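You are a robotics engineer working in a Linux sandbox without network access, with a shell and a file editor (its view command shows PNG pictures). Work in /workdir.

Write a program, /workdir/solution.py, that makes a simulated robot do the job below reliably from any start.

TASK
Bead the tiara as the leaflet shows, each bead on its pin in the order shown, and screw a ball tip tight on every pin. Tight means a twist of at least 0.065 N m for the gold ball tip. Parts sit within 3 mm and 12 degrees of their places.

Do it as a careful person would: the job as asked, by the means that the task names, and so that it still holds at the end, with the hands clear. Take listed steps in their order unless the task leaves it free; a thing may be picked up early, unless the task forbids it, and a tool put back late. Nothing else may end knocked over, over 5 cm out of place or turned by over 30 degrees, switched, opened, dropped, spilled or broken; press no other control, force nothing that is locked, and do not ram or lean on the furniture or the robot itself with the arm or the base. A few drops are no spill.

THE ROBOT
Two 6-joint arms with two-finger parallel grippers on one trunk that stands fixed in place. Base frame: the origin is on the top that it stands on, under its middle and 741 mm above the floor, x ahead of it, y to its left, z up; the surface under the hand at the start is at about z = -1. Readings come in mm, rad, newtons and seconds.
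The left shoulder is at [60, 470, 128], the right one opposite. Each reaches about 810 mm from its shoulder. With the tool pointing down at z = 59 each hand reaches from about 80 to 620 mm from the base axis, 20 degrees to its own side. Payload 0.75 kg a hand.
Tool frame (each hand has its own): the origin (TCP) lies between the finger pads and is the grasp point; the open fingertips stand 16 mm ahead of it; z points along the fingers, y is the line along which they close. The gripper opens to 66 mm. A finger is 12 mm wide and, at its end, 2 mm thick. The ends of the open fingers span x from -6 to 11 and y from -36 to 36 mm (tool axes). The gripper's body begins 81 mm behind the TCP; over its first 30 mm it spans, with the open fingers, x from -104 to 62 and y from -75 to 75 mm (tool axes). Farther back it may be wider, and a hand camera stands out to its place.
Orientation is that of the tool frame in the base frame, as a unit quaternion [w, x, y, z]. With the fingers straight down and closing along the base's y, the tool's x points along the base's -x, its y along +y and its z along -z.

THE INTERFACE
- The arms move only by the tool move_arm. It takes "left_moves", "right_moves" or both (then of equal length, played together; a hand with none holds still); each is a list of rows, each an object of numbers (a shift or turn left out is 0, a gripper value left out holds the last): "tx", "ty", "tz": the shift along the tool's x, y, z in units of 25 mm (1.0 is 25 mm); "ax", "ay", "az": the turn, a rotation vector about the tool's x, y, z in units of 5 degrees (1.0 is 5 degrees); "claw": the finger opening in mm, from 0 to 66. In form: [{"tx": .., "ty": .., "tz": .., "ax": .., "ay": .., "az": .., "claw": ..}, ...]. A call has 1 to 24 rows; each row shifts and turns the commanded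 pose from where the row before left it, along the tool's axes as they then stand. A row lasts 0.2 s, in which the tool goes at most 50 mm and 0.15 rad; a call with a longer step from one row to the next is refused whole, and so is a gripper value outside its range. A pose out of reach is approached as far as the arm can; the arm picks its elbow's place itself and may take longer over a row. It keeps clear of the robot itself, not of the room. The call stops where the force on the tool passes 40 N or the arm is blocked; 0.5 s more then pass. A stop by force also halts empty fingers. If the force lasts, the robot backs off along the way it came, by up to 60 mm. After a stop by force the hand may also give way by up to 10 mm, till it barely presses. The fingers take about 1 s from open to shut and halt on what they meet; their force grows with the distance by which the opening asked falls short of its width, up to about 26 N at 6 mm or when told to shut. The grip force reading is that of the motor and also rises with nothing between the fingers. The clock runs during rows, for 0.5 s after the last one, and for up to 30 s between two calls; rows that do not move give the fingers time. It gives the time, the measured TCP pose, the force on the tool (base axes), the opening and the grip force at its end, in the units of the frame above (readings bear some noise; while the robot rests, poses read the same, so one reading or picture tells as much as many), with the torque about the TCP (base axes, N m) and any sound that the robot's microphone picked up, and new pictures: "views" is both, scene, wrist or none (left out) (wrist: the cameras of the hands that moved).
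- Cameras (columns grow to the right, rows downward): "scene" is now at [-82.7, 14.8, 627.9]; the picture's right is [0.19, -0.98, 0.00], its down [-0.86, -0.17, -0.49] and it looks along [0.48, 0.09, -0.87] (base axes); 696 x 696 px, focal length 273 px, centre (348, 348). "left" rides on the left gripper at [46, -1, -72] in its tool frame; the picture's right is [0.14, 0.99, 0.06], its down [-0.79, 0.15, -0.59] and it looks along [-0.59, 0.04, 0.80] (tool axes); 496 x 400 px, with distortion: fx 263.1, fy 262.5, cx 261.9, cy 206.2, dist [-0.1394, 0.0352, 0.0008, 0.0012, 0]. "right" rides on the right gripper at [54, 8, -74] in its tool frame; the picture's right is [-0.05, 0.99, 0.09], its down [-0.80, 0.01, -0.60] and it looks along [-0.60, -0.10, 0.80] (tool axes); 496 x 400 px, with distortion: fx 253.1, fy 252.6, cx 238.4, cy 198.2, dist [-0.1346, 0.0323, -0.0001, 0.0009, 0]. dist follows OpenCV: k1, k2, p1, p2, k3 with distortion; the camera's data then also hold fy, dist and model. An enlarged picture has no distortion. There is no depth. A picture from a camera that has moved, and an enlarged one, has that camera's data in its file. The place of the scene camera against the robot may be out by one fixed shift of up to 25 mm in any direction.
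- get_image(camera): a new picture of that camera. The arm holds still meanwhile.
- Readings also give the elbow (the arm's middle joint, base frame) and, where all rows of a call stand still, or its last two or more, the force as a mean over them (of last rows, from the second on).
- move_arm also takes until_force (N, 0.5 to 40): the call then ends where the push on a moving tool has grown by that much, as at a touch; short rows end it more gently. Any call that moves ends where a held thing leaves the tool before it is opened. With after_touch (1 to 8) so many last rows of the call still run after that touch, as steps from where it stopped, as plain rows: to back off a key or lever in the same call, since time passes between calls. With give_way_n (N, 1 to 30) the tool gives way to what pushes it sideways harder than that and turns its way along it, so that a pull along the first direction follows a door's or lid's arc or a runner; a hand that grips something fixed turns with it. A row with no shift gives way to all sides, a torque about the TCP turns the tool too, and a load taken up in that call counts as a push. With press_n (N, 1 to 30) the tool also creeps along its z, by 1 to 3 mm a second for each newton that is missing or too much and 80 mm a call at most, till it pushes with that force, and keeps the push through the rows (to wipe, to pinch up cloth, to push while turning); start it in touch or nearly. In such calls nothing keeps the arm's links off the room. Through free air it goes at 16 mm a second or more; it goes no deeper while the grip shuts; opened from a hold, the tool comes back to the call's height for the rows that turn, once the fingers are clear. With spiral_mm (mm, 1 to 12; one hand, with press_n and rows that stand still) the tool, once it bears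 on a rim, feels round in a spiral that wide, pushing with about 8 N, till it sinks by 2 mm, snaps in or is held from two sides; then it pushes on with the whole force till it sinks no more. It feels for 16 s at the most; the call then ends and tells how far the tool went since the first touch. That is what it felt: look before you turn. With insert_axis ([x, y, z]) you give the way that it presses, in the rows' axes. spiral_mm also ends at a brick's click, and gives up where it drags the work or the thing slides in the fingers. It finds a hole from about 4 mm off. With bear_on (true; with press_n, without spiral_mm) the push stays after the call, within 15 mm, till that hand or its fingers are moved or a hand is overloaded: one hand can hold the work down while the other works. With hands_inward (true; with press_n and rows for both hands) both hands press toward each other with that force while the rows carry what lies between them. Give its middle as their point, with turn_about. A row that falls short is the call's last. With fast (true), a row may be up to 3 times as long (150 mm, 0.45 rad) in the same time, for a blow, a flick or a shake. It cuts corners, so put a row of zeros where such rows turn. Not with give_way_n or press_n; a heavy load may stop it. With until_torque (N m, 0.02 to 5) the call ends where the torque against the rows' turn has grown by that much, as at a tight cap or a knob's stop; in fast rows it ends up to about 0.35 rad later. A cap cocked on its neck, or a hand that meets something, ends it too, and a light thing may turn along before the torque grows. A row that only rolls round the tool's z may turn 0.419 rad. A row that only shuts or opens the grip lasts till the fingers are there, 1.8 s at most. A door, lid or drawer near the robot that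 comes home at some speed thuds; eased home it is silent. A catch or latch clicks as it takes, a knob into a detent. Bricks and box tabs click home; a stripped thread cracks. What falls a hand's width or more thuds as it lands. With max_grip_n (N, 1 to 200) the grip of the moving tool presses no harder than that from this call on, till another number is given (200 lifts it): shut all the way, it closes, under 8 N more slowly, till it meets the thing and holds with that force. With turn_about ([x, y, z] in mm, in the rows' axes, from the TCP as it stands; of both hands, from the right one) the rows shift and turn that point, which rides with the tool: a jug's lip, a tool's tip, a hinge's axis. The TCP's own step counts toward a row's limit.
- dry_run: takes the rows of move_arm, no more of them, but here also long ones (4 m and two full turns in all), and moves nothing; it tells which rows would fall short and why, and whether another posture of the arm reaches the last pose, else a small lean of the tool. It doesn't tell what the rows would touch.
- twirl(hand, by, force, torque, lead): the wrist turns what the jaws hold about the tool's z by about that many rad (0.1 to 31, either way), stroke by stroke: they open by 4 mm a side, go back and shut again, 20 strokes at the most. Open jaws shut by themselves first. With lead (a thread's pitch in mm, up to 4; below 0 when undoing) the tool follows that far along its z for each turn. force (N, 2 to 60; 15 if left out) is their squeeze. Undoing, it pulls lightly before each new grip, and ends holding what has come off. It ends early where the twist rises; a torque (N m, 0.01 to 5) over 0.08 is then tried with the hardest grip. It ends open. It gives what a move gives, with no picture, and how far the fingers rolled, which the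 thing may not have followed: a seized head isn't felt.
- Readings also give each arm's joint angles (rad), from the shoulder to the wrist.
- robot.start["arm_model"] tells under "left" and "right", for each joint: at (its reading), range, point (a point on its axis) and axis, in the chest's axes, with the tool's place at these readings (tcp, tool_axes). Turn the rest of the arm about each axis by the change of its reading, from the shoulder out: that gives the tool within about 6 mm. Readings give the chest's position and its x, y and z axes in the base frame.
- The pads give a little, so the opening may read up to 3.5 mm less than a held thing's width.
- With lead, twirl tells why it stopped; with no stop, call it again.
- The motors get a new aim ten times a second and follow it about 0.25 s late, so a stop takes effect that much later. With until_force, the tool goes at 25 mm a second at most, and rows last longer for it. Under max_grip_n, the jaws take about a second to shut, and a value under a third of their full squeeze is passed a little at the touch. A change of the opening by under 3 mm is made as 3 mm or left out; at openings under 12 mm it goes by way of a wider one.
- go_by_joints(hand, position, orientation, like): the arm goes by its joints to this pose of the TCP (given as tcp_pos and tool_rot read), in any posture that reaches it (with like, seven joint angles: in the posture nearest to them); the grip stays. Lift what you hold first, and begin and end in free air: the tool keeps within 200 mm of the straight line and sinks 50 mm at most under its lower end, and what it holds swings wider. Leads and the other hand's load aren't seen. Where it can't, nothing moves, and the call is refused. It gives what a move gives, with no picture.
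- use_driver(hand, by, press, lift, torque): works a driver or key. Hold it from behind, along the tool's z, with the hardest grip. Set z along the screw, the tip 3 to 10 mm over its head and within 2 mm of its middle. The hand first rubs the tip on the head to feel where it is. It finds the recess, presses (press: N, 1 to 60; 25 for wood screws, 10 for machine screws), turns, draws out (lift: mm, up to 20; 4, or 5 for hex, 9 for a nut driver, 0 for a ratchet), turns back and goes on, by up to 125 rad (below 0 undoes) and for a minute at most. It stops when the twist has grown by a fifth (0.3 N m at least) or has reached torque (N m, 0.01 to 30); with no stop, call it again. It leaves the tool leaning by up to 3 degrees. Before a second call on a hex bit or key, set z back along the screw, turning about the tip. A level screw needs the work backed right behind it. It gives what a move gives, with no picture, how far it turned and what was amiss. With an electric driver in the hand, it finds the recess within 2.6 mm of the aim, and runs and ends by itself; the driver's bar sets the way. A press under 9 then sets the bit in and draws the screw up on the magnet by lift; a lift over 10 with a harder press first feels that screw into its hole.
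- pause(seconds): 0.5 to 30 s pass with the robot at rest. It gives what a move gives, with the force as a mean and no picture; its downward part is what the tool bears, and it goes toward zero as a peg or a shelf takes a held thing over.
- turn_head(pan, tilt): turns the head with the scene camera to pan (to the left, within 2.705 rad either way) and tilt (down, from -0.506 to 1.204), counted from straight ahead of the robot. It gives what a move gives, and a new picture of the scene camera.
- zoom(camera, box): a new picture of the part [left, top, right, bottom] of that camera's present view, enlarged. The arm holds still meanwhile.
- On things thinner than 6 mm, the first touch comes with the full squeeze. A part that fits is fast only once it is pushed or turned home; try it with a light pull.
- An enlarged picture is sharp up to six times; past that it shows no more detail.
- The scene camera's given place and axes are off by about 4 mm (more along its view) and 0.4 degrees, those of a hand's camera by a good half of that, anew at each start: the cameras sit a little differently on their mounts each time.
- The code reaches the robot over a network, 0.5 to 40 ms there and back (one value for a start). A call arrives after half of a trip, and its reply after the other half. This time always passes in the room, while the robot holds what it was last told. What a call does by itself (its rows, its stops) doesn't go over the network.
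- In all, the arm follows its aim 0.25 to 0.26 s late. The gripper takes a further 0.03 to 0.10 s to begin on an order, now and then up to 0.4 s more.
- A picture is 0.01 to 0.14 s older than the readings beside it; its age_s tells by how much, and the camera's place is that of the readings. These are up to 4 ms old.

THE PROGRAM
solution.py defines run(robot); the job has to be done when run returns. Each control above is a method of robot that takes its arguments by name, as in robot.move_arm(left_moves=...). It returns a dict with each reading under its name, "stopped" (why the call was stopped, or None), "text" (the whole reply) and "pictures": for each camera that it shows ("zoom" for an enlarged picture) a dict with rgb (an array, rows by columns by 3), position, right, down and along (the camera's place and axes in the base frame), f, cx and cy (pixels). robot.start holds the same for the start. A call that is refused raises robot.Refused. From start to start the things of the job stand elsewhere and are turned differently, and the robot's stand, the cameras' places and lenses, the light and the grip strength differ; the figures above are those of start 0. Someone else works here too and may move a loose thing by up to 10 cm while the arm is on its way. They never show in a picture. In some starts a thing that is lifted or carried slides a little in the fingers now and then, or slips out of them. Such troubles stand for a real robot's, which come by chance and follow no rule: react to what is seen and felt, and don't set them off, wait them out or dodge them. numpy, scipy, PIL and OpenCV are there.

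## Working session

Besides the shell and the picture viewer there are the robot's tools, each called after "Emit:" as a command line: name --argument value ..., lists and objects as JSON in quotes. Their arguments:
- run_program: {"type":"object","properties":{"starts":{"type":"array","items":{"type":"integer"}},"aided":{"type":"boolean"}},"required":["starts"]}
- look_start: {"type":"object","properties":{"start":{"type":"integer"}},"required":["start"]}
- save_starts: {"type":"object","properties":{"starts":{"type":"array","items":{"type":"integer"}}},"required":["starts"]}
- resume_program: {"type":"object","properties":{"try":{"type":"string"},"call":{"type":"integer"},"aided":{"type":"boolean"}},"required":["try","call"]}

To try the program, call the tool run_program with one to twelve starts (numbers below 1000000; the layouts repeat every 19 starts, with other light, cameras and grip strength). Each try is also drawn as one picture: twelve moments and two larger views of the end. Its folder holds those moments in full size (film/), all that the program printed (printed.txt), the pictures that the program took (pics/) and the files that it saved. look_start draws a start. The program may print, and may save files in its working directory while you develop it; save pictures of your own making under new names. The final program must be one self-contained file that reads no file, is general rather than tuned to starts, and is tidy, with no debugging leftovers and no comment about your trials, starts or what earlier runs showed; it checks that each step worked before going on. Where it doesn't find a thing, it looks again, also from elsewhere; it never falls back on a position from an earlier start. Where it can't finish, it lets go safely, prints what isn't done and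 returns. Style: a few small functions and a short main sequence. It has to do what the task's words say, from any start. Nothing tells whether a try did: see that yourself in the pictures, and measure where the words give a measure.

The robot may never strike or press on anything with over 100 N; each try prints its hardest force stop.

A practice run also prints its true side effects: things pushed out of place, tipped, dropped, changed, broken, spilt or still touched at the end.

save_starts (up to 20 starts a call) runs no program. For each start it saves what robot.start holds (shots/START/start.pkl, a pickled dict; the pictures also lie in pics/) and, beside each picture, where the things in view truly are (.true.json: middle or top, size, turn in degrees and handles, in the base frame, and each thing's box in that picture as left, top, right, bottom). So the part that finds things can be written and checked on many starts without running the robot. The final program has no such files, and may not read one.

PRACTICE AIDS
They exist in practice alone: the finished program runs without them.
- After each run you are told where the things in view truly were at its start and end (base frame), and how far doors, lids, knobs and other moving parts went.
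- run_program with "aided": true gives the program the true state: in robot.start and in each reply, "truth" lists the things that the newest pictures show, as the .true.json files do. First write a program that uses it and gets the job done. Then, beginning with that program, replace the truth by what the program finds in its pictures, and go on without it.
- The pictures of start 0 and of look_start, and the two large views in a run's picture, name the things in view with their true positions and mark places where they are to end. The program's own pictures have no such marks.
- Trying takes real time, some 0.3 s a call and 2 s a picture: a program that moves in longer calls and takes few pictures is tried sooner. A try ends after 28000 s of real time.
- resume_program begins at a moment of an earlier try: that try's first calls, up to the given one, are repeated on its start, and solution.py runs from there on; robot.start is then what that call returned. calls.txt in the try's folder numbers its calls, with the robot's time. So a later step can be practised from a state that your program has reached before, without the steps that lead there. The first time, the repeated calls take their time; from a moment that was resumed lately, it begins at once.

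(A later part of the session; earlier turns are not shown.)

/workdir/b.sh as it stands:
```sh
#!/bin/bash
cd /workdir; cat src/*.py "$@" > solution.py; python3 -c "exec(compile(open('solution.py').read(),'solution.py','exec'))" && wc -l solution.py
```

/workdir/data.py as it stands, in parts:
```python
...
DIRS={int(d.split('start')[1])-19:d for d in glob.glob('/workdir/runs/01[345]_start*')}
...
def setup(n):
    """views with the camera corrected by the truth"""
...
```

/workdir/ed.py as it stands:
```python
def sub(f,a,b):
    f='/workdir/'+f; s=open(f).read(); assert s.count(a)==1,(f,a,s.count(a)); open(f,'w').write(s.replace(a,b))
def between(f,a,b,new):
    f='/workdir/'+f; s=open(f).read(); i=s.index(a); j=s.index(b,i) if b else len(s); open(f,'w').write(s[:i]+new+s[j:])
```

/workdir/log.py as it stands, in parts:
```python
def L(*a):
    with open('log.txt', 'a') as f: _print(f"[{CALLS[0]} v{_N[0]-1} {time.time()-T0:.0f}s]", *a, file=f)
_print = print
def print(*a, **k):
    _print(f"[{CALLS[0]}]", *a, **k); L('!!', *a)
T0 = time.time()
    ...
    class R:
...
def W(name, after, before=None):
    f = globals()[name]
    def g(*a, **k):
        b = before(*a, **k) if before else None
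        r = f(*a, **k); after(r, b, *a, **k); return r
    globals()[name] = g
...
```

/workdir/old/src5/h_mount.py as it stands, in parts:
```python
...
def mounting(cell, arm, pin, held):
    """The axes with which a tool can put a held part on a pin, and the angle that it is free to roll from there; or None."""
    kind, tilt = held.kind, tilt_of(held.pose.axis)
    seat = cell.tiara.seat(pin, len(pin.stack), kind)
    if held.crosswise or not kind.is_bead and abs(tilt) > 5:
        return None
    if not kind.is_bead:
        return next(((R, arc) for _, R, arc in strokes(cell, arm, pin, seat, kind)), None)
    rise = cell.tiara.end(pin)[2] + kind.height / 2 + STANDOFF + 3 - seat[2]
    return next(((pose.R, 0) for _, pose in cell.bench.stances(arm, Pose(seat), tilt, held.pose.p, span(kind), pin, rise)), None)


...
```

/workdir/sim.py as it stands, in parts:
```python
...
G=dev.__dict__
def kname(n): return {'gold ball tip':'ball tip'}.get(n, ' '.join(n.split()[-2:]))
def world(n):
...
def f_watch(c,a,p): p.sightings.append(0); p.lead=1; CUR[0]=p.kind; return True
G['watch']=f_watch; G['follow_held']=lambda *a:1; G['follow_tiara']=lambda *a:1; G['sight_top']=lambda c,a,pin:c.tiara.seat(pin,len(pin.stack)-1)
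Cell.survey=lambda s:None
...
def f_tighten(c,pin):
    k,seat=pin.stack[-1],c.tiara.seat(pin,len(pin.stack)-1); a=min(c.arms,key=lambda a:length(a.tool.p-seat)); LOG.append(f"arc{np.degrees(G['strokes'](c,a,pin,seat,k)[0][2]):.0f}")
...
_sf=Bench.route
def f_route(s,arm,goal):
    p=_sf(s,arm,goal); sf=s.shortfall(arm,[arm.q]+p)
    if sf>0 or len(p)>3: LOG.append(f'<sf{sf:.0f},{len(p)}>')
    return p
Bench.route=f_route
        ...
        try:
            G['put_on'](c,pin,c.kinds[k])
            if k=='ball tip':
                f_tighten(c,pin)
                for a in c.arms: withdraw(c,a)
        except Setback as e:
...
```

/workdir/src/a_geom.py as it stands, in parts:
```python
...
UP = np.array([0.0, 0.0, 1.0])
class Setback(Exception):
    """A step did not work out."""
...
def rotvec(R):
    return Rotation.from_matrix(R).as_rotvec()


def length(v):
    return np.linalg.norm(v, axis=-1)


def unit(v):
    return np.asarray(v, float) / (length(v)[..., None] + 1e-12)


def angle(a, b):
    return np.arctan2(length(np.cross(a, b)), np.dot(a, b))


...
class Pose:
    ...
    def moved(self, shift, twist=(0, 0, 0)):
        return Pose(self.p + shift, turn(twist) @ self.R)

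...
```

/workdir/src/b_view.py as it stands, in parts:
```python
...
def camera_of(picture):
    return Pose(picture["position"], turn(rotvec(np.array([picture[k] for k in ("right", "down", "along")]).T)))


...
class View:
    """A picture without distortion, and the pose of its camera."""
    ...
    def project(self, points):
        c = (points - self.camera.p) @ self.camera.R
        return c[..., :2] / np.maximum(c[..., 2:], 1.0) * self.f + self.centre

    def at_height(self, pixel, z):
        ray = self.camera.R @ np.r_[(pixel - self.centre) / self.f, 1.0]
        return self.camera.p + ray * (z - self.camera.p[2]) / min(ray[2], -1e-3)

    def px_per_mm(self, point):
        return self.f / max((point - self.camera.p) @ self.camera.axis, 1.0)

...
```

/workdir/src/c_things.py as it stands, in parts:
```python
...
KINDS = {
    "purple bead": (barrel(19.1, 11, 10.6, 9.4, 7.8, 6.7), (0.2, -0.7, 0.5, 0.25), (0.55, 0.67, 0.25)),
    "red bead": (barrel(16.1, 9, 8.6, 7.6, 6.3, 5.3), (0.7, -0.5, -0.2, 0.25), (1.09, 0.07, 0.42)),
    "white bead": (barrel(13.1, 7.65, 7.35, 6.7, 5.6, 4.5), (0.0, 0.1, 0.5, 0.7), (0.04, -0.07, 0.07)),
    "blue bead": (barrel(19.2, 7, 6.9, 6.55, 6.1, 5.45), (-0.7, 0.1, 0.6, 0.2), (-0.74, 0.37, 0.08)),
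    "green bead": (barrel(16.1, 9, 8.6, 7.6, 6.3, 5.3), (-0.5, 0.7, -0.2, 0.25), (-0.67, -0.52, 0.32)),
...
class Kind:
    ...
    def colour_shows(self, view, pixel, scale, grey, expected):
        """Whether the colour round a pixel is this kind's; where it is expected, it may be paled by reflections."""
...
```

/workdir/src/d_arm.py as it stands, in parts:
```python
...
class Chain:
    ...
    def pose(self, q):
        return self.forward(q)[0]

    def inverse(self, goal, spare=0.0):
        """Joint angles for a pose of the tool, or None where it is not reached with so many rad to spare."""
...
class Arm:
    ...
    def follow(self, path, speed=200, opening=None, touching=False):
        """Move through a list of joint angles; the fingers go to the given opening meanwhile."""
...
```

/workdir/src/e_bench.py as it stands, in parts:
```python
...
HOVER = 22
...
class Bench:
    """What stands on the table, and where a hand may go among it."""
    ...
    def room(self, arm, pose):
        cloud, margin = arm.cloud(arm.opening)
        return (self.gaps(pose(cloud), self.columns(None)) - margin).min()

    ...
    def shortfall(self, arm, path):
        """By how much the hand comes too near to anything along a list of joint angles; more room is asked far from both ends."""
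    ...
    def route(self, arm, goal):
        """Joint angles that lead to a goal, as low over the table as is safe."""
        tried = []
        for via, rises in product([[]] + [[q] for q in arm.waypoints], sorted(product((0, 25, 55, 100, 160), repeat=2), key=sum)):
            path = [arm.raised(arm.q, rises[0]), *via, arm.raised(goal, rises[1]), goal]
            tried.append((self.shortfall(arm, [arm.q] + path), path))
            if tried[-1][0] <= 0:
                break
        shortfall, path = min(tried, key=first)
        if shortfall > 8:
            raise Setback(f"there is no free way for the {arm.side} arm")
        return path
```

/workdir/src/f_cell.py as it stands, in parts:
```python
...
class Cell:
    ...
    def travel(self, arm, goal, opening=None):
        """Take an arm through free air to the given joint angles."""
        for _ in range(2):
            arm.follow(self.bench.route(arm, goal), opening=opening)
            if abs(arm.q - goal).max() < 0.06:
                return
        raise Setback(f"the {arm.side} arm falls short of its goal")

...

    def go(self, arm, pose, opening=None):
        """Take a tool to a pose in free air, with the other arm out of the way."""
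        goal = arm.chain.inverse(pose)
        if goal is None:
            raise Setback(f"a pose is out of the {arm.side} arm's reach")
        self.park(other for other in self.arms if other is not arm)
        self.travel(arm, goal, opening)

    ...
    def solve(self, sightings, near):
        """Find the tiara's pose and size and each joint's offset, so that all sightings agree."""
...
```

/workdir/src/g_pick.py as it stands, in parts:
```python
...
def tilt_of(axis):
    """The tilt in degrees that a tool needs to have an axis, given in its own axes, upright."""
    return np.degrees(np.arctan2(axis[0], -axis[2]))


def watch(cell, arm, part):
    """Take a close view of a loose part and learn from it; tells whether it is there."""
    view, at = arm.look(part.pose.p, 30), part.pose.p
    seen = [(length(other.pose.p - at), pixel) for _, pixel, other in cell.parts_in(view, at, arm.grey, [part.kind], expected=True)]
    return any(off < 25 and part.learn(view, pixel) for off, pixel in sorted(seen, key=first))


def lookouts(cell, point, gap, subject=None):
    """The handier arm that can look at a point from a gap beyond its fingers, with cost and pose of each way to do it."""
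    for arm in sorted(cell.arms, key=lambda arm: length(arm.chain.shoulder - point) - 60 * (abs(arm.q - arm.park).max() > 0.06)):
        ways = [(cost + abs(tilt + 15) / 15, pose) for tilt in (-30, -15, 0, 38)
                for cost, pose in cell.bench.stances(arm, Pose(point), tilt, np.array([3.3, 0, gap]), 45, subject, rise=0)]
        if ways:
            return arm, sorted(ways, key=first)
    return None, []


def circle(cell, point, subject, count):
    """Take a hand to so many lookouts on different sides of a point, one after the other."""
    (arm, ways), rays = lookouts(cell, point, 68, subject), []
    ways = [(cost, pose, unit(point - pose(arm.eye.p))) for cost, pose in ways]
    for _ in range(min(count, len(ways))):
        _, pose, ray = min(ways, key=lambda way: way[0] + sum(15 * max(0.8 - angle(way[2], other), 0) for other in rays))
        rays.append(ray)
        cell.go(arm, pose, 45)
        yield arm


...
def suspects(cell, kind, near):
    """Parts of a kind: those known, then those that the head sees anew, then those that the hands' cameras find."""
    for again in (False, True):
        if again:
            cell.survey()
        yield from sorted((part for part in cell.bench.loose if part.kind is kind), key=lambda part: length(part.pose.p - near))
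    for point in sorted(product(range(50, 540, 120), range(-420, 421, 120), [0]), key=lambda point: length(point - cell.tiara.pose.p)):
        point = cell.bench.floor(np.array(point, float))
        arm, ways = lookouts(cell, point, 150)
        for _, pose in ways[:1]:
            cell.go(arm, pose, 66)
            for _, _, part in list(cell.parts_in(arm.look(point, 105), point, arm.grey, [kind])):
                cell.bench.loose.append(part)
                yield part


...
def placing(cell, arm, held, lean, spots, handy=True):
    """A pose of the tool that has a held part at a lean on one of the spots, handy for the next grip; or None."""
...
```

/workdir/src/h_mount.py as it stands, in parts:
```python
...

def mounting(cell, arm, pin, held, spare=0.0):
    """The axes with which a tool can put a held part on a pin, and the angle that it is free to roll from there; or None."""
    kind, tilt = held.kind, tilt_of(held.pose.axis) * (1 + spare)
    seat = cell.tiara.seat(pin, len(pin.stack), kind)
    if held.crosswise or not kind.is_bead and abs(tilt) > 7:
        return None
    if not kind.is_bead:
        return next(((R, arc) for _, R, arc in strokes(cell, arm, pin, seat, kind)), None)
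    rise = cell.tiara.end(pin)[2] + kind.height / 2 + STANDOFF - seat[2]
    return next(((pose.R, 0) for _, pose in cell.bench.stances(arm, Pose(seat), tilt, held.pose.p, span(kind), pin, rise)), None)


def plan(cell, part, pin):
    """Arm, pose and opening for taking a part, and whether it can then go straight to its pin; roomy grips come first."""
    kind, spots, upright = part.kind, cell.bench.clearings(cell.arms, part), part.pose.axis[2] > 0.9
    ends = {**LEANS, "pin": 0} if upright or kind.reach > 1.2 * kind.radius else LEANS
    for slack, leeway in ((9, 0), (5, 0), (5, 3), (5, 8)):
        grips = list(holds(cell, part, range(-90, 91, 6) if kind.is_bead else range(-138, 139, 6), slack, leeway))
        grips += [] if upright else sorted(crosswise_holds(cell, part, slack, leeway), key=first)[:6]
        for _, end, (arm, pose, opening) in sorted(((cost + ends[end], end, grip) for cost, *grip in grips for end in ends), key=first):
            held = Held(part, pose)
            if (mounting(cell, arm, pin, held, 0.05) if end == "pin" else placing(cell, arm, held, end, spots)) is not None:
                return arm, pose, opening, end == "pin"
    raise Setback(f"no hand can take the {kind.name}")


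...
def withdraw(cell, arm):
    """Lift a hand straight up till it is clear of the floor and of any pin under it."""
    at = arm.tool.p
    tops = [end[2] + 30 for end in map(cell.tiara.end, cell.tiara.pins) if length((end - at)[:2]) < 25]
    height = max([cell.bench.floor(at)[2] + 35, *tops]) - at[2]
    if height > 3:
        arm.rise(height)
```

View /workdir/pics/a.png

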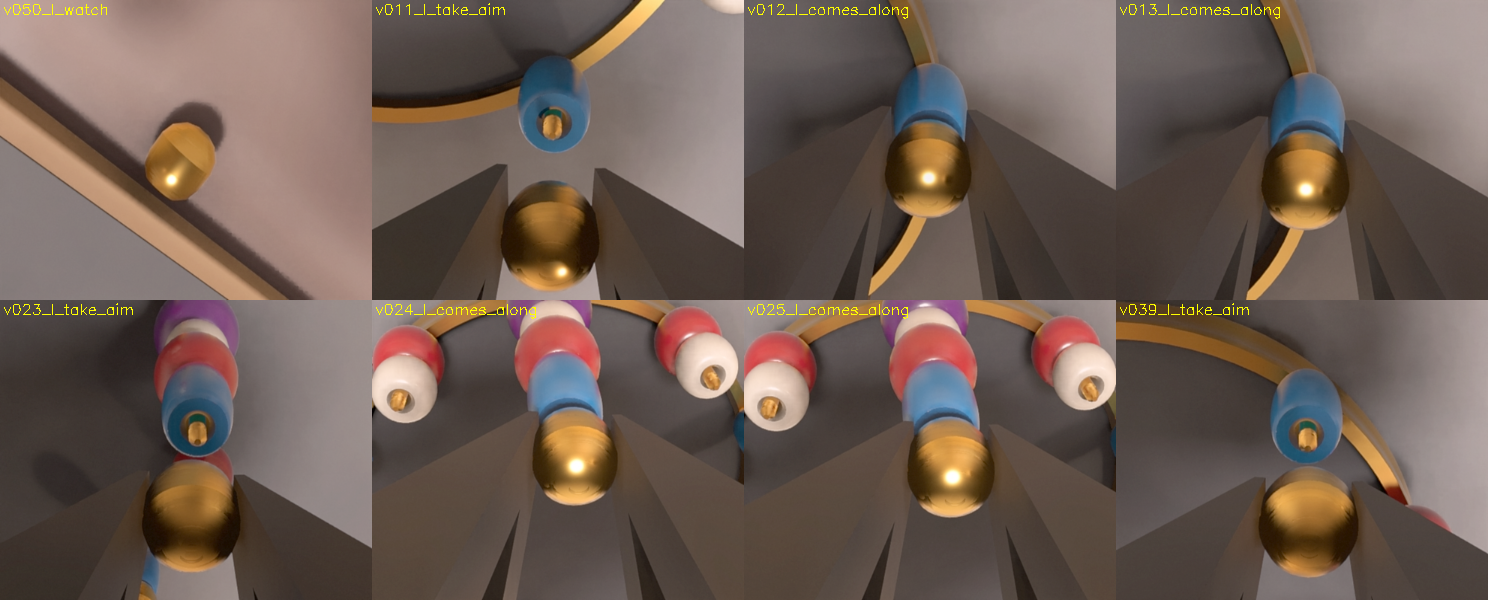

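```bash
cd /workdir && cat > e3.py <<'E'
from ed import *
sub('src/h_mount.py','abs(tilt) > 7','abs(tilt) > 5')
sub('src/g_pick.py','''    return any(off < 25''','''    if part.kind.colour_shows(view, view.project(at), view.px_per_mm(at), arm.grey, expected=True):
        seen.append((10, view.project(at)))
    return any(off < 25''')
sub('sim.py',"G['follow_tiara']=","G['follow_thread']=G['follow_tiara']=")
sub('sim.py',"""            G['put_on'](c,pin,c.kinds[k])
            if k=='ball tip':
                f_tighten(c,pin)
                for a in c.arms: withdraw(c,a)""","""            G['mount'](c,G['fetch'](c,c.kinds[k],pin),pin); G['finish'](c,pin)""")
sub('log.py',"    _print(f\"[{CALLS[0]}]\", *a, **k); L('!!', *a)","    _print(f\"[{CALLS[0]}]\", *a, **k); L('!!', *a); SETBACKS.append(a)\n    if SETBACKS.count(a) > 2: raise SystemExit('same setback thrice')\nSETBACKS = []")
E
python3 e3.py; export OMP_NUM_THREADS=1 OPENBLAS_NUM_THREADS=1; (python3 sim.py 0 1 2 3 4 5 6 7 8 9 > s1.txt 2>&1 & python3 sim.py 10 11 12 14 15 16 17 18 13 > s2.txt 2>&1; wait); cat s1.txt s2.txt | sed -E 's/down\[[-0-9,]*;/dn[/g'
```

```text
== layout 0 [357.02  44.61   9.68] 1.01 16 61
purp:R0(15) | blue:<sf-12,4> L48(12) | red :L-6(10) | red :R0(5) | blue:R48(7) | whit:L-18(11) | whit:<sf-6,4> L24(18) | whit:L0(13) | red :R-0(13) | blue:L-54(3) | ball:<sf-16,4> L0(11) arc75 | ball:R-0(13) arc75 | ball:R0(13) arc270 | ball:R-0(7) dn[0] L0(3) arc270 | ball:R-0(13) dn[0] L0(3) arc270
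time 27
== layout 1 [314.18 102.47   1.29] 0.95 17 46
purp:L-0(15) | blue:L-60(6) dn[8] L0(14) | red :L0(2) | red :R0(25) | blue:R-54(4) | whit:L6(9) | whit:L0(11) | whit:L0(4) | red :R-12(12) | blue:L-60(1) | ball:L-0(12) arc75 | ball:R-72(22) dn[16] R0(13) arc75 | ball:L102(1) dn[106] L54(8) dn[8] R0(9) arc270 8s | ball:L0(7) arc270 | ball:R-30(12) dn[0] L0(12) arc270
time 36
== layout 2 [244.91 -11.68  11.  ] 1.0 16 35
purp:<sf-15,4> L0(5) | blue:L66(13) dn[16] R-0(16) | red :L-12(12) | red :R-6(1) | blue:R-60(13) | whit:<sf-8,4> <sf-5,4> L-6(17) <sf-2,4> | whit:<sf-6,4> <sf-6,4> L0(13) | whit:L0(23) | red :R-0(2) | blue:<sf2,3> L54(1) | ball:L0(13) arc75 | ball:R0(5) arc75 | ball:R84(-1n) dn[83] R42(11) dn[0] L0(13) arc270 | ball:L-0(10) arc270 | ball:<sf-1,4> R12(-1n) dn[0] L0(13) arc270
time 39
== layout 3 [262.6  -23.12  11.05] 1.04 16 37
purp:R-48(6) dn[0] R-0(16) | blue:L-54(8) | red :L-0(8) | red :R-0(16) | blue:R-54(9) | whit:R0(11) | whit:R0(13) | whit:R0(13) | red :L0(14) | blue:L42(29) | ball:L-0(14) arc75 | ball:R0(9) arc75 | ball:R0(14) arc270 | ball:<sf-20,4> L0(13) arc270 | ball:L0(14) arc270
time 24
== layout 4 [358.21  23.17   4.02] 1.02 16 52
purp:L0(15) | blue:R60(3) dn[16] L0(11) | red :L0(13) | red :L0(7) | blue:R-48(12) | whit:R0(9) | whit:L-0(9) | whit:L-0(10) | red :<sf-20,4> <sf-8,4> L0(13) | blue:R60(11) | ball:L0(13) arc75 | ball:R0(13) arc75 | ball:R0(2) arc270 | ball:L0(12) arc270 | ball:L0(2) arc270
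time 30
== layout 5 [342.66  49.77   7.  ] 1.03 17 52
purp:R0(15) | blue:L48(7) | red :L-0(11) | red :R0(14) | blue:R-54(8) | whit:R-0(13) | whit:L0(11) | whit:<sf-9,4> <sf-7,4> L0(12) | red :L-0(16) | blue:R54(10) | ball:L0(13) arc75 | ball:R0(13) arc75 | ball:R0(13) arc270 | ball:L0(13) arc270 | ball:R0(6) arc270
time 26
== layout 6 [340.42 -11.13   4.7 ] 1.03 16 61
purp:L42(10) dn[0] R0(16) | blue:L-54(12) <sf-18,4> | red :L0(14) | red :R0(14) | blue:RX-90(13) dn[90] R48(3) | whit:L-6(3) | whit:L-12(13) | whit:L6(13) | red :R-0(6) | blue:R60(6) | ball:L0(11) arc90 | ball:R0(13) arc90 | ball:R-0(13) arc270 | ball:L0(12) arc270 | ball:R0(13) arc270
time 27
== layout 7 [238.93  26.7    1.  ] 0.95 16 28
purp:L0(14) | blue:L-54(1) dn[0] L0(11) | red :L-0(4) | red :R0(13) | blue:LX-78(12) dn[90] R-54(6) | whit:<sf6,4> <sf6,4> L18(12) <sf-0,4> 14s | whit:L-0(12) | whit:L12(12) | red :R-0(11) <sf-13,4> | blue:<sf-12,4> L-72(-6n) dn[16] R6(10) | ball:L0(12) arc60 | ball:R0(9) arc60 | ball:R-48(-3n) dn[0] L0(9) arc270 | ball:L-0(8) arc270 | ball:R0(12) arc270
time 51
== layout 8 [319.79  32.85   8.65] 0.99 16 45
purp:L0(14) | blue:L48(12) | red :L0(13) | red :R0(13) | blue:R-54(0) | whit:R0(13) | whit:L0(12) | whit:L0(13) | red :L0(13) | blue:RX66(12) dn[90] L-60(1) | ball:L0(13) arc60 | ball:R0(13) arc90 | ball:R0(13) arc270 | ball:L0(13) arc270 | ball:R0(13) arc270
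time 24
== layout 9 [293.3  -67.83   5.02] 1.02 16 45
purp:L0(15) | blue:R48(5) | red :L-18(12) | red :R0(12) | blue:R-72(9) dn[16] R-0(12) | whit:R0(8) | whit:R-0(13) | whit:L0(7) | red :R0(13) | blue:L54(9) | ball:L-0(9) arc75 | ball:R0(10) arc90 | ball:R0(5) arc270 | ball:L0(13) arc270 | ball:L-24(13) dn[0] R0(7) arc270
time 27
== layout 10 [318.08   5.41   0.61] 0.94 17 51
purp:R0(13) | blue:L48(11) | red :R0(12) | red :R0(3) | blue:R-54(4) | whit:R6(10) | whit:<sf-15,4> R6(14) | whit:L0(12) | red :R0(12) | blue:L60(8) | ball:L0(14) arc75 | ball:R0(12) arc75 | ball:R0(9) arc270 | ball:L-0(16) arc270 | ball:L0(12) arc270
time 23
== layout 11 [280.57   9.48   7.31] 0.97 16 34
purp:L-0(8) | blue:L72(2) dn[90] L-54(13) | red :R54(12) dn[8] L-6(13) | red :R0(11) | blue:R-60(7) | whit:R6(14) | whit:L0(13) | whit:L-0(13) | red :R-0(21) | blue:L66(8) dn[16] L18(12) | ball:L0(9) arc90 | ball:R0(10) arc75 | ball:R0(17) arc270 | ball:L0(13) arc270 | ball:R0(13) arc270
time 33
== layout 12 [298.93  45.19   3.26] 0.93 16 37
purp:R0(12) | blue:L-48(11) <sf-11,4> | red :L-0(12) | red :L-0(7) | blue:R-54(4) | whit:R0(12) | whit:R0(10) | whit:L0(10) | red :L0(12) | blue:R-72(35) dn[16] L-6(14) | ball:L0(15) arc60 | ball:L66(2) dn[16] L30(12) dn[0] R-0(10) arc75 | ball:L0(9) arc270 | ball:L0(1) arc270 | ball:L0(12) arc270
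time 33
== layout 14 [314.74 -66.77   1.72] 1.05 16 37
purp:R-6(6) | blue:L-60(9) | red :R0(13) | red :R-0(9) | blue:R-54(10) | whit:R-0(14) | whit:R-0(7) | whit:L0(6) | red :R0(4) | blue:R-48(12) | ball:L-0(14) arc90 | ball:R0(11) arc75 | ball:R0(18) arc270 | ball:<sf-15,4> <sf-1,4> <sf-1,4> L-90(3) dn[84] R-54(12) dn[0] R-0(9) arc270 | ball:L0(14) dn[0] R-0(4) arc270
time 27
== layout 15 [335.28  21.11   3.02] 1.02 17 55
purp:L0(9) | blue:L-66(2) dn[8] L0(10) | red :L-0(13) | red :R-0(9) | blue:L-66(13) dn[8] L0(10) | whit:R-60(1) dn[0] L0(15) | whit:R12(9) | whit:L0(13) | red :R-12(13) | blue:R60(3) | ball:L0(13) arc75 | ball:R-0(13) arc75 | ball:R0(13) arc270 | ball:L0(4) arc270 | ball:R0(13) arc270
time 31
== layout 16 [319.36 -33.03   8.96] 0.96 16 47
purp:L0(20) | blue:<sf-11,4> <sf-2,4> L-48(11) <sf-2,4> | red :L-0(13) | red :R0(13) | blue:R-48(11) | whit:R0(13) | whit:R0(12) | whit:L0(12) | red :R0(13) | blue:R60(12) | ball:L0(12) arc60 | ball:R-0(10) arc60 | ball:R-0(13) arc270 | ball:L0(8) arc270 | ball:L-24(12) dn[0] R-0(9) arc270
time 28
== layout 17 [334.01 -33.37   7.74] 1.07 16 55
purp:R0(16) | blue:L-54(8) | red :L0(14) | red :L-18(9) !!!!! the red bead is held badly for the right inner pin | blue:R-60(2) | whit:R0(14) | whit:L0(14) | whit:<sf-15,4> L0(14) | red :L0(14) | blue:LX-54(6) <sf0,3> dn[90] R-48(13) | ball:L-0(14) arc75 | ball:R0(11) arc75 | ball:R0(14) arc270 | ball:L-0(14) arc270 | ball:L0(14) arc270
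time 30
== layout 18 [236.94  53.49   3.  ] 0.95 17 30
purp:R0(14) | blue:L-60(4) dn[0] L0(11) | red :L0(12) | red :R-0(14) | blue:L-54(5) | whit:L0(10) | whit:L-0(10) | whit:L-0(11) | red :L-0(12) | blue:L-54(4) | ball:<sf-5,4> L66(6) <sf-1,4> dn[16] L24(13) dn[0] L0(13) arc60 12s | ball:R-0(12) arc75 | ball:R0(12) arc270 | ball:L-0(7) arc270 | ball:R0(9) arc270
time 39
== layout 13 [213.51  91.53   3.  ] 0.98 17 25
purp:L-0(14) | blue:<sf-2,4> <sf-2,4> !!!!! there is no free way for the left arm 11s | red :L-0(13) | red :<sf4,4> R0(13) | blue:RX-102(9) dn[90] <sf4,4> L-54(5) | whit:<sf4,4> R0(13) | whit:L0(13) | whit:L0(13) | red :L0(6) | blue:L-72(2) dn[16] L-0(14) | ball:<sf2,4> <sf2,4> L24(1) dn[0] L-0(13) arc90 16s | ball:<sf4,4> R0(13) arc75 | ball:R0(11) arc270 | ball:<sf4,4> !!!!! there is no free way for the left arm 9s | ball:L-42(9) dn[0] L-0(8) arc270
time 73
```

```bash
cd /workdir && cat > e3.py <<'E'
from ed import *
sub('src/h_mount.py','held, spare=0.0):','held, slip=0):')
sub('src/h_mount.py','tilt_of(held.pose.axis) * (1 + spare)','tilt_of(held.pose.axis) + slip')
sub('src/h_mount.py','''            if (mounting(cell, arm, pin, held, 0.05) if end == "pin" else placing(cell, arm, held, end, spots)) is not None:''','''            if all(mounting(cell, arm, pin, held, slip) for slip in (-3, 3)) if end == "pin" else placing(cell, arm, held, end, spots):''')
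E
python3 e3.py; ls shots/13 shots/13/pics shots | tr '\n' ' '; cat > t2.py <<'E'
from sim import *
c=world(13); print(c.bench.leaflet.pose.p, np.degrees(rotvec(c.bench.leaflet.pose.R)), c.bench.leaflet.pose([60,350,300]))
for p in c.bench.loose: print(p.kind.name,p.pose.p.round(),end=' | ')
T,V,tr,shift,sh=setup(13); print([(t['name'],t.get('centre'),t.get('size')) for t in tr if kname(t['name']) not in KINDS])
E
python3 t2.py; cat data.py | head -30
```

```text
shots: 0 1 10 11 12 13 14 15 16 17 18 2 3 4 5 6 7 8 9  shots/13: pics start.pkl  shots/13/pics: 000_left.json 000_left.png 000_left.true.json 000_right.json 000_right.png 000_right.true.json 000_scene.json 000_scene.png 000_scene.true.json [337.47  75.    -5.99] [ 0.02 -0.1   2.19] [383.55 426.92 294.23]
purple bead [159. 233.  12.] | white bead [ 67. 196.   9.] | red bead [124. 181.  11.] | blue bead [129.  29.  10.] | red bead [96. 61. 11.] | white bead [ 269. -179.    9.] | red bead [ 239. -123.   11.] | white bead [247. 204.   9.] | blue bead [ 47. 240.  -1.] | blue bead [219. 403.  -1.] | ball tip [336. 366.  -1.] | ball tip [ 45. 289.  -1.] | ball tip [ 116. -167.   11.] | ball tip [153. 381.  -1.] | green bead [103. 321.  11.] | yellow bead [ 185. -144.    9.] | ball tip [307. -67.  11.] | [('tiara leaflet', [432.0, 77.0, 124.0], [420.0, 193.0, 265.0])]
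from dev import *
import re
DIRS={int(d.split('start')[1])-19:d for d in glob.glob('/workdir/runs/01[345]_start*')}
def truth(n):
    T=pickle.load(open(DIRS[n]+'/T.pkl','rb'))+pickle.load(open(f'/workdir/shots/{n}/start.pkl','rb')).get('truth',[])
    for f in glob.glob(f'/workdir/shots/{n}/pics/*.true.json'):
        import json; j=json.load(open(f)); T+=j if isinstance(j,list) else j.get('things',[])
    out=[]
    for t in T:
        if not any(o['name']==t['name'] and np.linalg.norm(np.subtract(o['centre'],t['centre']))<4 for o in out): out.append(t)
    return out
def find_tiara(v,T):
    found=[]
    for rise in(-45,0,45):
        P=v.align(T,Pose([290,15,5+rise]),170)
        found+=[v.fit(T,v.align(T,P.moved(0,UP*a),12),[4,4,3,2,2],[20,20,20,.005,.005,.05]) for a in(-.1,0,.1)]
    return max(found,key=lambda f:f[1])
SIZE={}
def setup(n):
    """views with the camera corrected by the truth"""
    f=f'/workdir/pics/setup{n}.pkl'; T=Tiara(); tr=truth(n)
    if not os.path.exists(f):
        v=lv(DIRS[n]+'/mid'); tt=[t for t in tr if 'band' in t['name']]
        T.size=tt[0]['size'][0]/141 if tt else {5:1.03,7:.955,13:.98,18:.95}[n]
        P,sh=find_tiara(v,T); shift=np.zeros(3)
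        if tt: shift=np.array(tt[0]['centre'],float)+P.R[:,0]*15*T.size-UP*46*T.size-P.p
        else: shift=UP*({5:7,7:1,13:3,18:3}[n]-P.p[2])
        pickle.dump((T.size,P.p+shift,P.R,shift,sh),open(f,'wb'))
    T.size,p,R,shift,sh=pickle.load(open(f,'rb')); T.pose=Pose(p,R)
    V={k:lv(DIRS[n]+'/'+k) for k in['mid']+[f'tile{i}' for i in range(6)]}
```

Emit:
look_start --start 13

```text
time: 0.0
left_tcp_pos: [349.1, 459.1, 290.3]
left_tool_rot: [-0.006, -0.001, 1.0, 0.003]
left_contact_force: [0.4, 0.1, 0.1]
left_torque: [-0.05, -0.03, 0.02]
left_gripper_width: 66.0
left_grip_force: 0.0
left_joint angles: [0.04, -0.206, 0.0, 1.588, -0.003, 1.772, 0.04]
left_elbow: [57.3, 470.0, 433.9]
right_tcp_pos: [394.8, -468.8, 202.7]
right_tool_rot: [-0.008, 0.001, 1.0, 0.001]
right_contact_force: [-0.7, -0.7, 0.3]
right_torque: [0.0, -0.06, 0.01]
right_gripper_width: 66.0
right_grip_force: 0.1
right_joint angles: [0.002, -0.066, 0.0, 1.735, 0.002, 1.491, 0.002]
right_elbow: [99.9, -470.1, 431.0]
chest position: [0.1, -0.0, 127.9]
chest axes: [[1.0, 0.0, 0.0], [0.0, 1.0, 0.0], [0.0, 0.0, 1.0]]
head pan, tilt: [0.325, 1.037]
pictures: runs/026_start13/pics/000_scene.png, runs/026_start13/pics/000_right.png, runs/026_start13/pics/000_left.png
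```

```bash
cd /workdir && cat > t2.py <<'E'
from data import *
ims=[cv2.imread(f) for f in ['shots/13/pics/000_scene.png',DIRS[13]+'/mid.png','shots/13/pics/000_left.png']]
ims=[cv2.resize(i,(int(i.shape[1]*600/i.shape[0]),600)) for i in ims]
ims[0]=cv2.resize(cv2.imread('shots/13/pics/000_scene.png')[:450,:450],(600,600),interpolation=cv2.INTER_CUBIC)
cv2.imwrite('pics/a.png',np.hstack(ims))
E
python3 t2.py
```

```text
(no output)
```

View /workdir/pics/a.png

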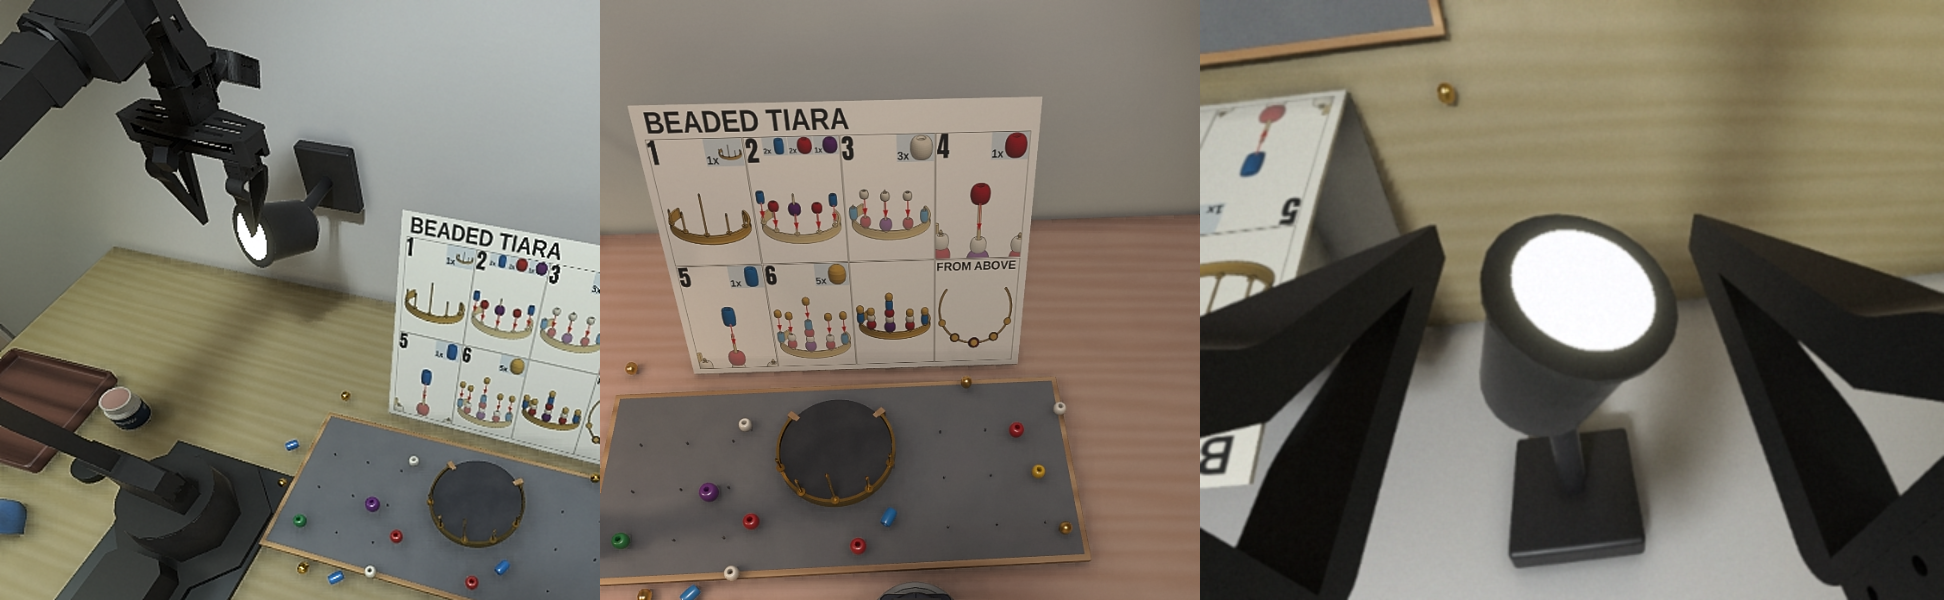

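```bash
cd /workdir && cat > t2.py <<'E'
from sim import *
c=world(13); P=c.robot.start['pictures']
def ray(p,u):
    x=(np.array(u)-[p['cx'],p['cy']])/p['f']; k=p.get('dist',[0,0]); y=x.copy()
    for _ in range(9): y=x/(1+k[0]*(y@y)+k[1]*(y@y)**2)
    cam=camera_of(p); return cam.p,unit(cam.R@np.r_[y,1])
def tri(a,b):
    rs=[ray(P['scene'],np.array(a)*.75),ray(P['left'],(np.array(b)-[1200,0])/1.5)]; W=[np.eye(3)-np.outer(d,d) for _,d in rs]
    x=np.linalg.solve(sum(W),sum(w@o for w,(o,_) in zip(W,rs))); print(x,'rel',c.bench.leaflet.pose.inverse()(x),'miss',length(W[0]@(x-rs[0][0])),'dist',length(x-rs[1][0]))
tri((251,240),(1583,290)); tri((326,183),(1573,487)); tri((345,396),(1447,94)); tri((390,412),(1345,91)); print(P['left']['f'])
import traceback
a=c.arms[0]
for pt in ([219,403,-1],[336,366,-1],[153,381,-1],[47,240,-1],[45,289,-1]):
    part=min(c.bench.loose,key=lambda p:length(p.pose.p-pt)); arm,ways=lookouts(c,part.pose.p,68,part); print(pt,arm.side,len(ways))
    for cost,pose in ways[:8]:
        q=arm.chain.inverse(pose); arm.q=arm.park; arm.opening=45
        try: r=dev.Bench.shortfall(c.bench,arm,[arm.q]+c.bench.route(arm,q))
        except Setback: r=None
        print('   ',round(cost,1),q,r,c.bench.room(arm,pose))
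E
python3 t2.py
```

```text
[360.12 465.27 265.25] rel [ 38.01 389.2  271.05] miss 5.69492325663258 dist 116.5777300012816
[530.49 452.15 247.53] rel [207.72 369.59 253.05] miss 1.0373678099970152 dist 260.57598442168785
[332.33 370.96  17.67] rel [  6.2  295.95  23.55] miss 10.929668597887238 dist 359.2321041461942
[327.02 287.78  13.72] rel [ -2.29 213.03  19.65] miss 9.426179340156095 dist 391.80422493243634
253.8
[219, 403, -1] left 33
    0.6 [ 0.74 -0.37  2.55 -0.26  1.1   2.19] 3.513162847083093 18.93893168535226
    0.6 [ 0.7  -0.32  2.51 -0.22  1.13  2.38] 3.513162847083093 25.948342153818373
    0.7 [ 0.78 -0.43  2.6  -0.29  1.07  1.98] 3.513162847083093 11.74803406234319
    0.9 [ 0.64 -0.28  2.47 -0.18  1.16  2.56] 3.513162847083093 13.022182988243685
    1.4 [ 0.41 -0.47  2.58 -0.    1.02 -0.9 ] 3.513162847083093 12.349181160304141
    1.7 [ 1.   -0.17  2.48 -0.4   1.23  2.52] 3.513162847083093 33.54134640057526
    1.7 [ 0.89 -0.1   2.4  -0.33  1.28  2.63] 3.513162847083093 33.54134640057526
    1.8 [ 1.09 -0.26  2.56 -0.47  1.18  2.4 ] 2.6853403999017544 16.431230946139664
[336, 366, -1] left 6
    3.9 [ 0.95  0.03  2.36 -0.78  1.04 -0.9 ] 3.513162847083093 23.42342605842484
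    3.9 [ 0.96 -0.1   2.51 -0.9   0.9  -1.01] 3.513162847083093 23.42342605842484
    3.9 [ 0.91  0.14  2.21 -0.66  1.18 -0.8 ] 3.513162847083093 14.095498781173413
    4.0 [ 0.91 -0.23  2.66 -1.03  0.72 -1.16] 3.513162847083093 33.718569941156254
    4.1 [-0.21 -0.2   2.62  1.    0.77  1.12] None 17.244473553772597
    6.8 [-0.24 -0.07  2.48  0.87  0.93  0.98] None 0.06291274623893983
[153, 381, -1] left 11
    1.9 [ 1.3  -0.19  2.5  -0.26  1.31  2.74] -1.8406741918549203 16.596136805834398
    1.9 [ 1.17 -0.14  2.45 -0.2   1.33  2.84] -0.8130258678186228 17.24996256132672
    2.5 [ 1.44 -0.26  2.56 -0.32  1.28  2.65] -2.0 6.8579490507854795
    3.6 [ 0.78  0.09  2.28 -0.01  1.44 -0.01] 3.513162847083093 29.525828712060544
    3.6 [ 0.92  0.08  2.29 -0.08  1.44 -0.09] 3.513162847083093 30.083179752992045
    3.6 [ 1.07  0.06  2.31 -0.15  1.42 -0.17] 1.3331593707517726 23.86017975299205
    3.7 [ 1.22  0.02  2.36 -0.22  1.39 -0.24] -0.2324820784174988 20.35825797204053
    3.7 [ 1.53 -0.08  2.5  -0.35  1.33 -0.38] -0.2434618535671369 22.90168723202052
[47, 240, -1] left 70
    0.0 [ 1.65 -0.49  2.63 -0.03  0.74  0.1 ] -1.165585982861149 32.68526286953573
    0.0 [ 1.55 -0.48  2.63  0.11  0.75 -0.36] -1.2794999480337204 33.89196549162899
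    0.0 [ 1.75 -0.47  2.62 -0.16  0.76  0.54] -1.7378412332390902 35.14200916561155
    0.1 [ 1.46 -0.45  2.6   0.22  0.78 -0.78] -1.3392487637529955 33.63628211432298
    0.1 [ 1.83 -0.43  2.59 -0.26  0.81  0.94] -1.762925796511536 40.01785547231828
    0.2 [ 1.39 -0.4   2.57  0.29  0.84 -1.15] -0.9712216276035859 32.20923606995175
    0.2 [ 1.89 -0.37  2.55 -0.31  0.87  1.29] -1.7413369766151916 40.01785547231828
    0.3 [ 1.35 -0.34  2.52  0.32  0.9  -1.46] -0.7596001818317326 31.09985547231828
[45, 289, -1] left 61
    0.5 [ 2.02 -0.41  2.58 -0.3   1.04  1.92] -2.0 19.17158301463075
    0.5 [ 1.3  -0.39  2.56  0.29  1.06 -2.  ] -1.0639124423849717 21.471235008931867
    0.5 [ 1.99 -0.35  2.53 -0.27  1.09  2.13] -1.2821826309756545 26.239589031051402
    0.5 [ 1.33 -0.33  2.52  0.26  1.1  -2.21] -0.9375634806031099 28.55610177775107
    0.6 [ 1.95 -0.3   2.49 -0.23  1.12  2.33] -2.0 36.41974013902532
    0.6 [ 1.38 -0.28  2.47  0.22  1.13 -2.4 ] -0.900173875732412 28.55610177775107
    0.6 [ 1.9  -0.25  2.45 -0.19  1.15  2.51] -2.0 40.26710177775107
    0.6 [ 1.28 -0.46  2.61  0.31  1.02 -1.77] -1.8429711173746248 11.533899496815888
```

```bash
cd /workdir && cat > t2.py <<'E'
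from sim import *
ims=[]
for n in range(19):
    c=world(n); p=c.robot.start['pictures']['scene']; v=View(p,camera_of(p)); T,V,tr,shift,sh=setup(n); v.camera=v.camera.moved(V['mid'].camera.p-camera_of(V['mid'].pic).p)
    L=c.bench.leaflet.pose; u=v.project(L([40,370,265])); m=(p['rgb'].min(2)>225).astype(np.uint8); k,lab,st,ce=cv2.connectedComponentsWithStats(m)
    cs=[i for i in range(1,k) if st[i,4]>15 and length(ce[i]-u)<70]
    if cs:
        i=max(cs,key=lambda i:st[i,4]); x=v.at_height(ce[i],L.p[2]+262); print(n,'leaf',L.inverse()(x).round(),'tiara',c.tiara.pose.inverse()(x).round(),'abs',x.round(),'size',(st[i,2:4]/v.px_per_mm(x)).round())
    ims.append(cv2.resize(cv2.getRectSubPix(p['rgb'][:,:,::-1].copy(),(150,150),(float(u[0]+25),float(u[1]-10))),(210,210)))
while len(ims)%7: ims.append(ims[0]*0)
cv2.imwrite('/workdir/pics/a.png',np.vstack([np.hstack(ims[i:i+7]) for i in range(0,len(ims),7)]))
E
python3 t2.py
```

```text
2 leaf [ 18. 390. 262.] tiara [187. 356. 253.] abs [470. 321. 264.] size [48. 69.]
3 leaf [ 36. 362. 262.] tiara [153. 365. 253.] abs [441. 330. 264.] size [44.  6.]
4 leaf [ 16. 330. 262.] tiara [159. 344. 253.] abs [557. 346. 257.] size [32. 59.]
5 leaf [ 45. 355. 262.] tiara [158. 355. 253.] abs [459. 420. 260.] size [51. 70.]
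7 leaf [ 68. 422. 262.] tiara [183. 401. 253.] abs [418. 430. 254.] size [20. 13.]
9 leaf [  1. 401. 262.] tiara [196. 370. 253.] abs [509. 291. 258.] size [47. 48.]
10 leaf [-18. 365. 262.] tiara [150. 337. 253.] abs [434. 356. 254.] size [26. 17.]
11 leaf [-36. 318. 262.] tiara [149. 328. 253.] abs [419. 342. 260.] size [47. 34.]
12 leaf [-35. 308. 262.] tiara [134. 307. 253.] abs [429. 354. 256.] size [12. 10.]
13 leaf [ 26. 382. 262.] tiara [151. 360. 253.] abs [349. 458. 256.] size [38. 60.]
15 leaf [-18. 343. 262.] tiara [147. 338. 253.] abs [457. 368. 256.] size [38. 60.]
16 leaf [-40. 375. 262.] tiara [115. 362. 253.] abs [435. 329. 262.] size [33. 19.]
18 leaf [  5. 356. 262.] tiara [144. 313. 253.] abs [376. 369. 256.] size [ 8. 28.]
```

View /workdir/pics/a.png

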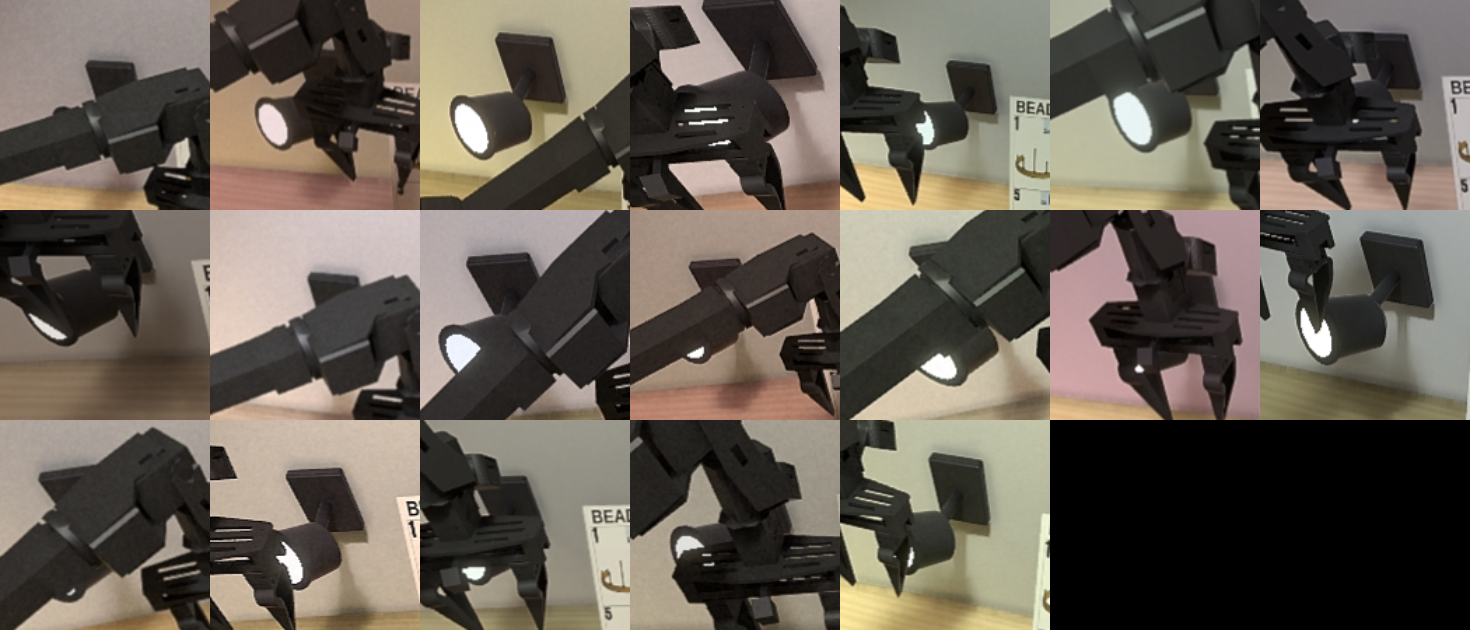

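```bash
cd /workdir && cat > e3.py <<'E'
from ed import *
sub('src/e_bench.py','''as low over the table as is safe."""''','''as low over the table as is safe; or None."""''')
sub('src/e_bench.py','''        if shortfall > 8:
            raise Setback(f"there is no free way for the {arm.side} arm")
        return path''','''        return path if shortfall < 8 else None''')
sub('src/f_cell.py','''            arm.follow(self.bench.route(arm, goal), opening=opening)
''','''            path = self.bench.route(arm, goal)
            if path is None:
                raise Setback(f"there is no free way for the {arm.side} arm")
            arm.follow(path, opening=opening)
''')
sub('src/f_cell.py','''    def go(self''','''    def can_go(self, arm, pose):
        return self.bench.route(arm, arm.chain.inverse(pose)) is not None

    def go(self''')
sub('src/g_pick.py','''    for _ in range(min(count, len(ways))):
        _, pose, ray = min(ways, key=lambda way: way[0] + sum(15 * max(0.8 - angle(way[2], other), 0) for other in rays))
        rays.append(ray)
        cell.go(arm, pose, 45)
        yield arm
''','''    while ways and len(rays) < count:
        ways.sort(key=lambda way: way[0] + sum(15 * max(0.8 - angle(way[2], other), 0) for other in rays))
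        _, pose, ray = ways.pop(0)
        if cell.can_go(arm, pose):
            rays.append(ray)
            cell.go(arm, pose, 45)
            yield arm
''')
sub('src/g_pick.py','''        arm, ways = lookouts(cell, point, 150)
        for _, pose in ways[:1]:
            cell.go(arm, pose, 66)
''','''        for arm in circle(cell, point, None, 1, gap=150):
''')
sub('src/g_pick.py','def circle(cell, point, subject, count):','def circle(cell, point, subject, count, gap=68):')
sub('src/g_pick.py','lookouts(cell, point, 68, subject)','lookouts(cell, point, gap, subject)')
sub('src/g_pick.py','def lookouts(cell, point, gap, subject=None)','def lookouts(cell, point, gap, subject)')
sub('src/h_mount.py','''            if all(mounting(cell, arm, pin, held, slip) for slip in (-3, 3)) if end == "pin" else placing(cell, arm, held, end, spots):''','''            onward = all(mounting(cell, arm, pin, held, slip) for slip in (-3, 3)) if end == "pin" else placing(cell, arm, held, end, spots)
            if onward and cell.can_go(arm, pose.moved(UP * HOVER)):''')
sub('sim.py',"p=_sf(s,arm,goal); sf","p=_sf(s,arm,goal)\n    if p is None or sys._getframe(1).f_code.co_name=='can_go': return p\n    sf")
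E
python3 e3.py; export OMP_NUM_THREADS=1 OPENBLAS_NUM_THREADS=1; (timeout 500 python3 sim.py 17 7 18 > s1.txt 2>&1 & timeout 500 python3 sim.py 13 > s2.txt 2>&1; wait); cat s1.txt s2.txt | sed -E 's/down\[[-0-9,]*;/dn[/g'
```

```text
== layout 17 [334.01 -33.37   7.74] 1.07 16 55
purp:R0(16) | blue:L-54(8) | red :L0(14) | red :R-6(8) | blue:R-60(2) | whit:R0(14) | whit:L0(14) | whit:<sf-15,4> L0(14) | red :L0(14) | blue:<sf0,4> LX-54(8) <sf1,3> dn[90] R-54(14) 17s | ball:L-0(14) arc75 | ball:R0(11) arc75 | ball:R0(14) arc270 | ball:L-0(14) arc270 | ball:L0(14) arc270
time 43
== layout 7 [238.93  26.7    1.  ] 0.95 16 28
purp:L0(14) | blue:L-54(1) dn[0] R0(10) !!!!! the blue bead is held badly for the left outer pin | red :L-0(4) | red :R0(13) | blue:LX-78(12) dn[90] R-54(6) | whit:<sf6,4> <sf6,4> L18(12) <sf-0,4> 26s | whit:L-0(12) | whit:L12(12) | red :R-0(11) <sf-13,4> | blue:<sf-12,4> L-72(-6n) dn[16] R6(10) 10s | ball:L0(12) arc60 | ball:R0(9) arc60 | ball:R-48(-3n) dn[0] L0(9) arc270 | ball:L-0(8) arc270 | ball:R0(12) arc270
time 68
== layout 18 [236.94  53.49   3.  ] 0.95 17 30
purp:R0(14) | blue:L-60(4) dn[0] L0(11) | red :L0(12) | red :R-0(14) | blue:L-54(5) | whit:L0(10) | whit:L-0(10) | whit:L-0(11) | red :L-0(12) | blue:L-54(4) | ball:<sf-5,4> L66(6) <sf-1,4> dn[16] L24(13) dn[0] L0(13) arc60 14s | ball:R-0(12) arc75 | ball:R0(12) arc270 | ball:L-0(7) arc270 | ball:R0(9) arc270
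time 45
== layout 13 [213.51  91.53   3.  ] 0.98 17 25
purp:L-0(14) | blue:<sf-2,4> <sf-2,4> LX-66(7) dn[90] <sf4,4> R-66(3) dn[8] <sf4,4> L-0(11) 32s | red :L-0(13) | red :<sf4,4> R0(13) | blue:RX-102(9) dn[90] <sf4,4> L-54(2) 10s | whit:<sf4,4> R0(13) | whit:L0(13) | whit:L0(13) | red :<sf3,3> R0(6) !!!!! the red bead is held badly for the centre pin | blue:L-72(2) dn[16] L-0(13) | ball:<sf2,4> <sf2,4> L24(1) dn[0] L-0(13) arc90 30s | ball:<sf4,4> R0(13) arc75 | ball:R0(11) arc270 | ball:<sf4,4> <sf0,3> LX47(7) <sf2,4> dn[84] L42(12) dn[0] L-0(9) arc270 44s | ball:L-42(9) dn[0] L-0(9) arc270
time 153
```

```bash
cd /workdir && sed -i 's/for slip in (-3, 3))/for slip in (0, -3, 3))/' src/h_mount.py && ./b.sh dbg.py log.py
```

```text
1550 solution.py
```

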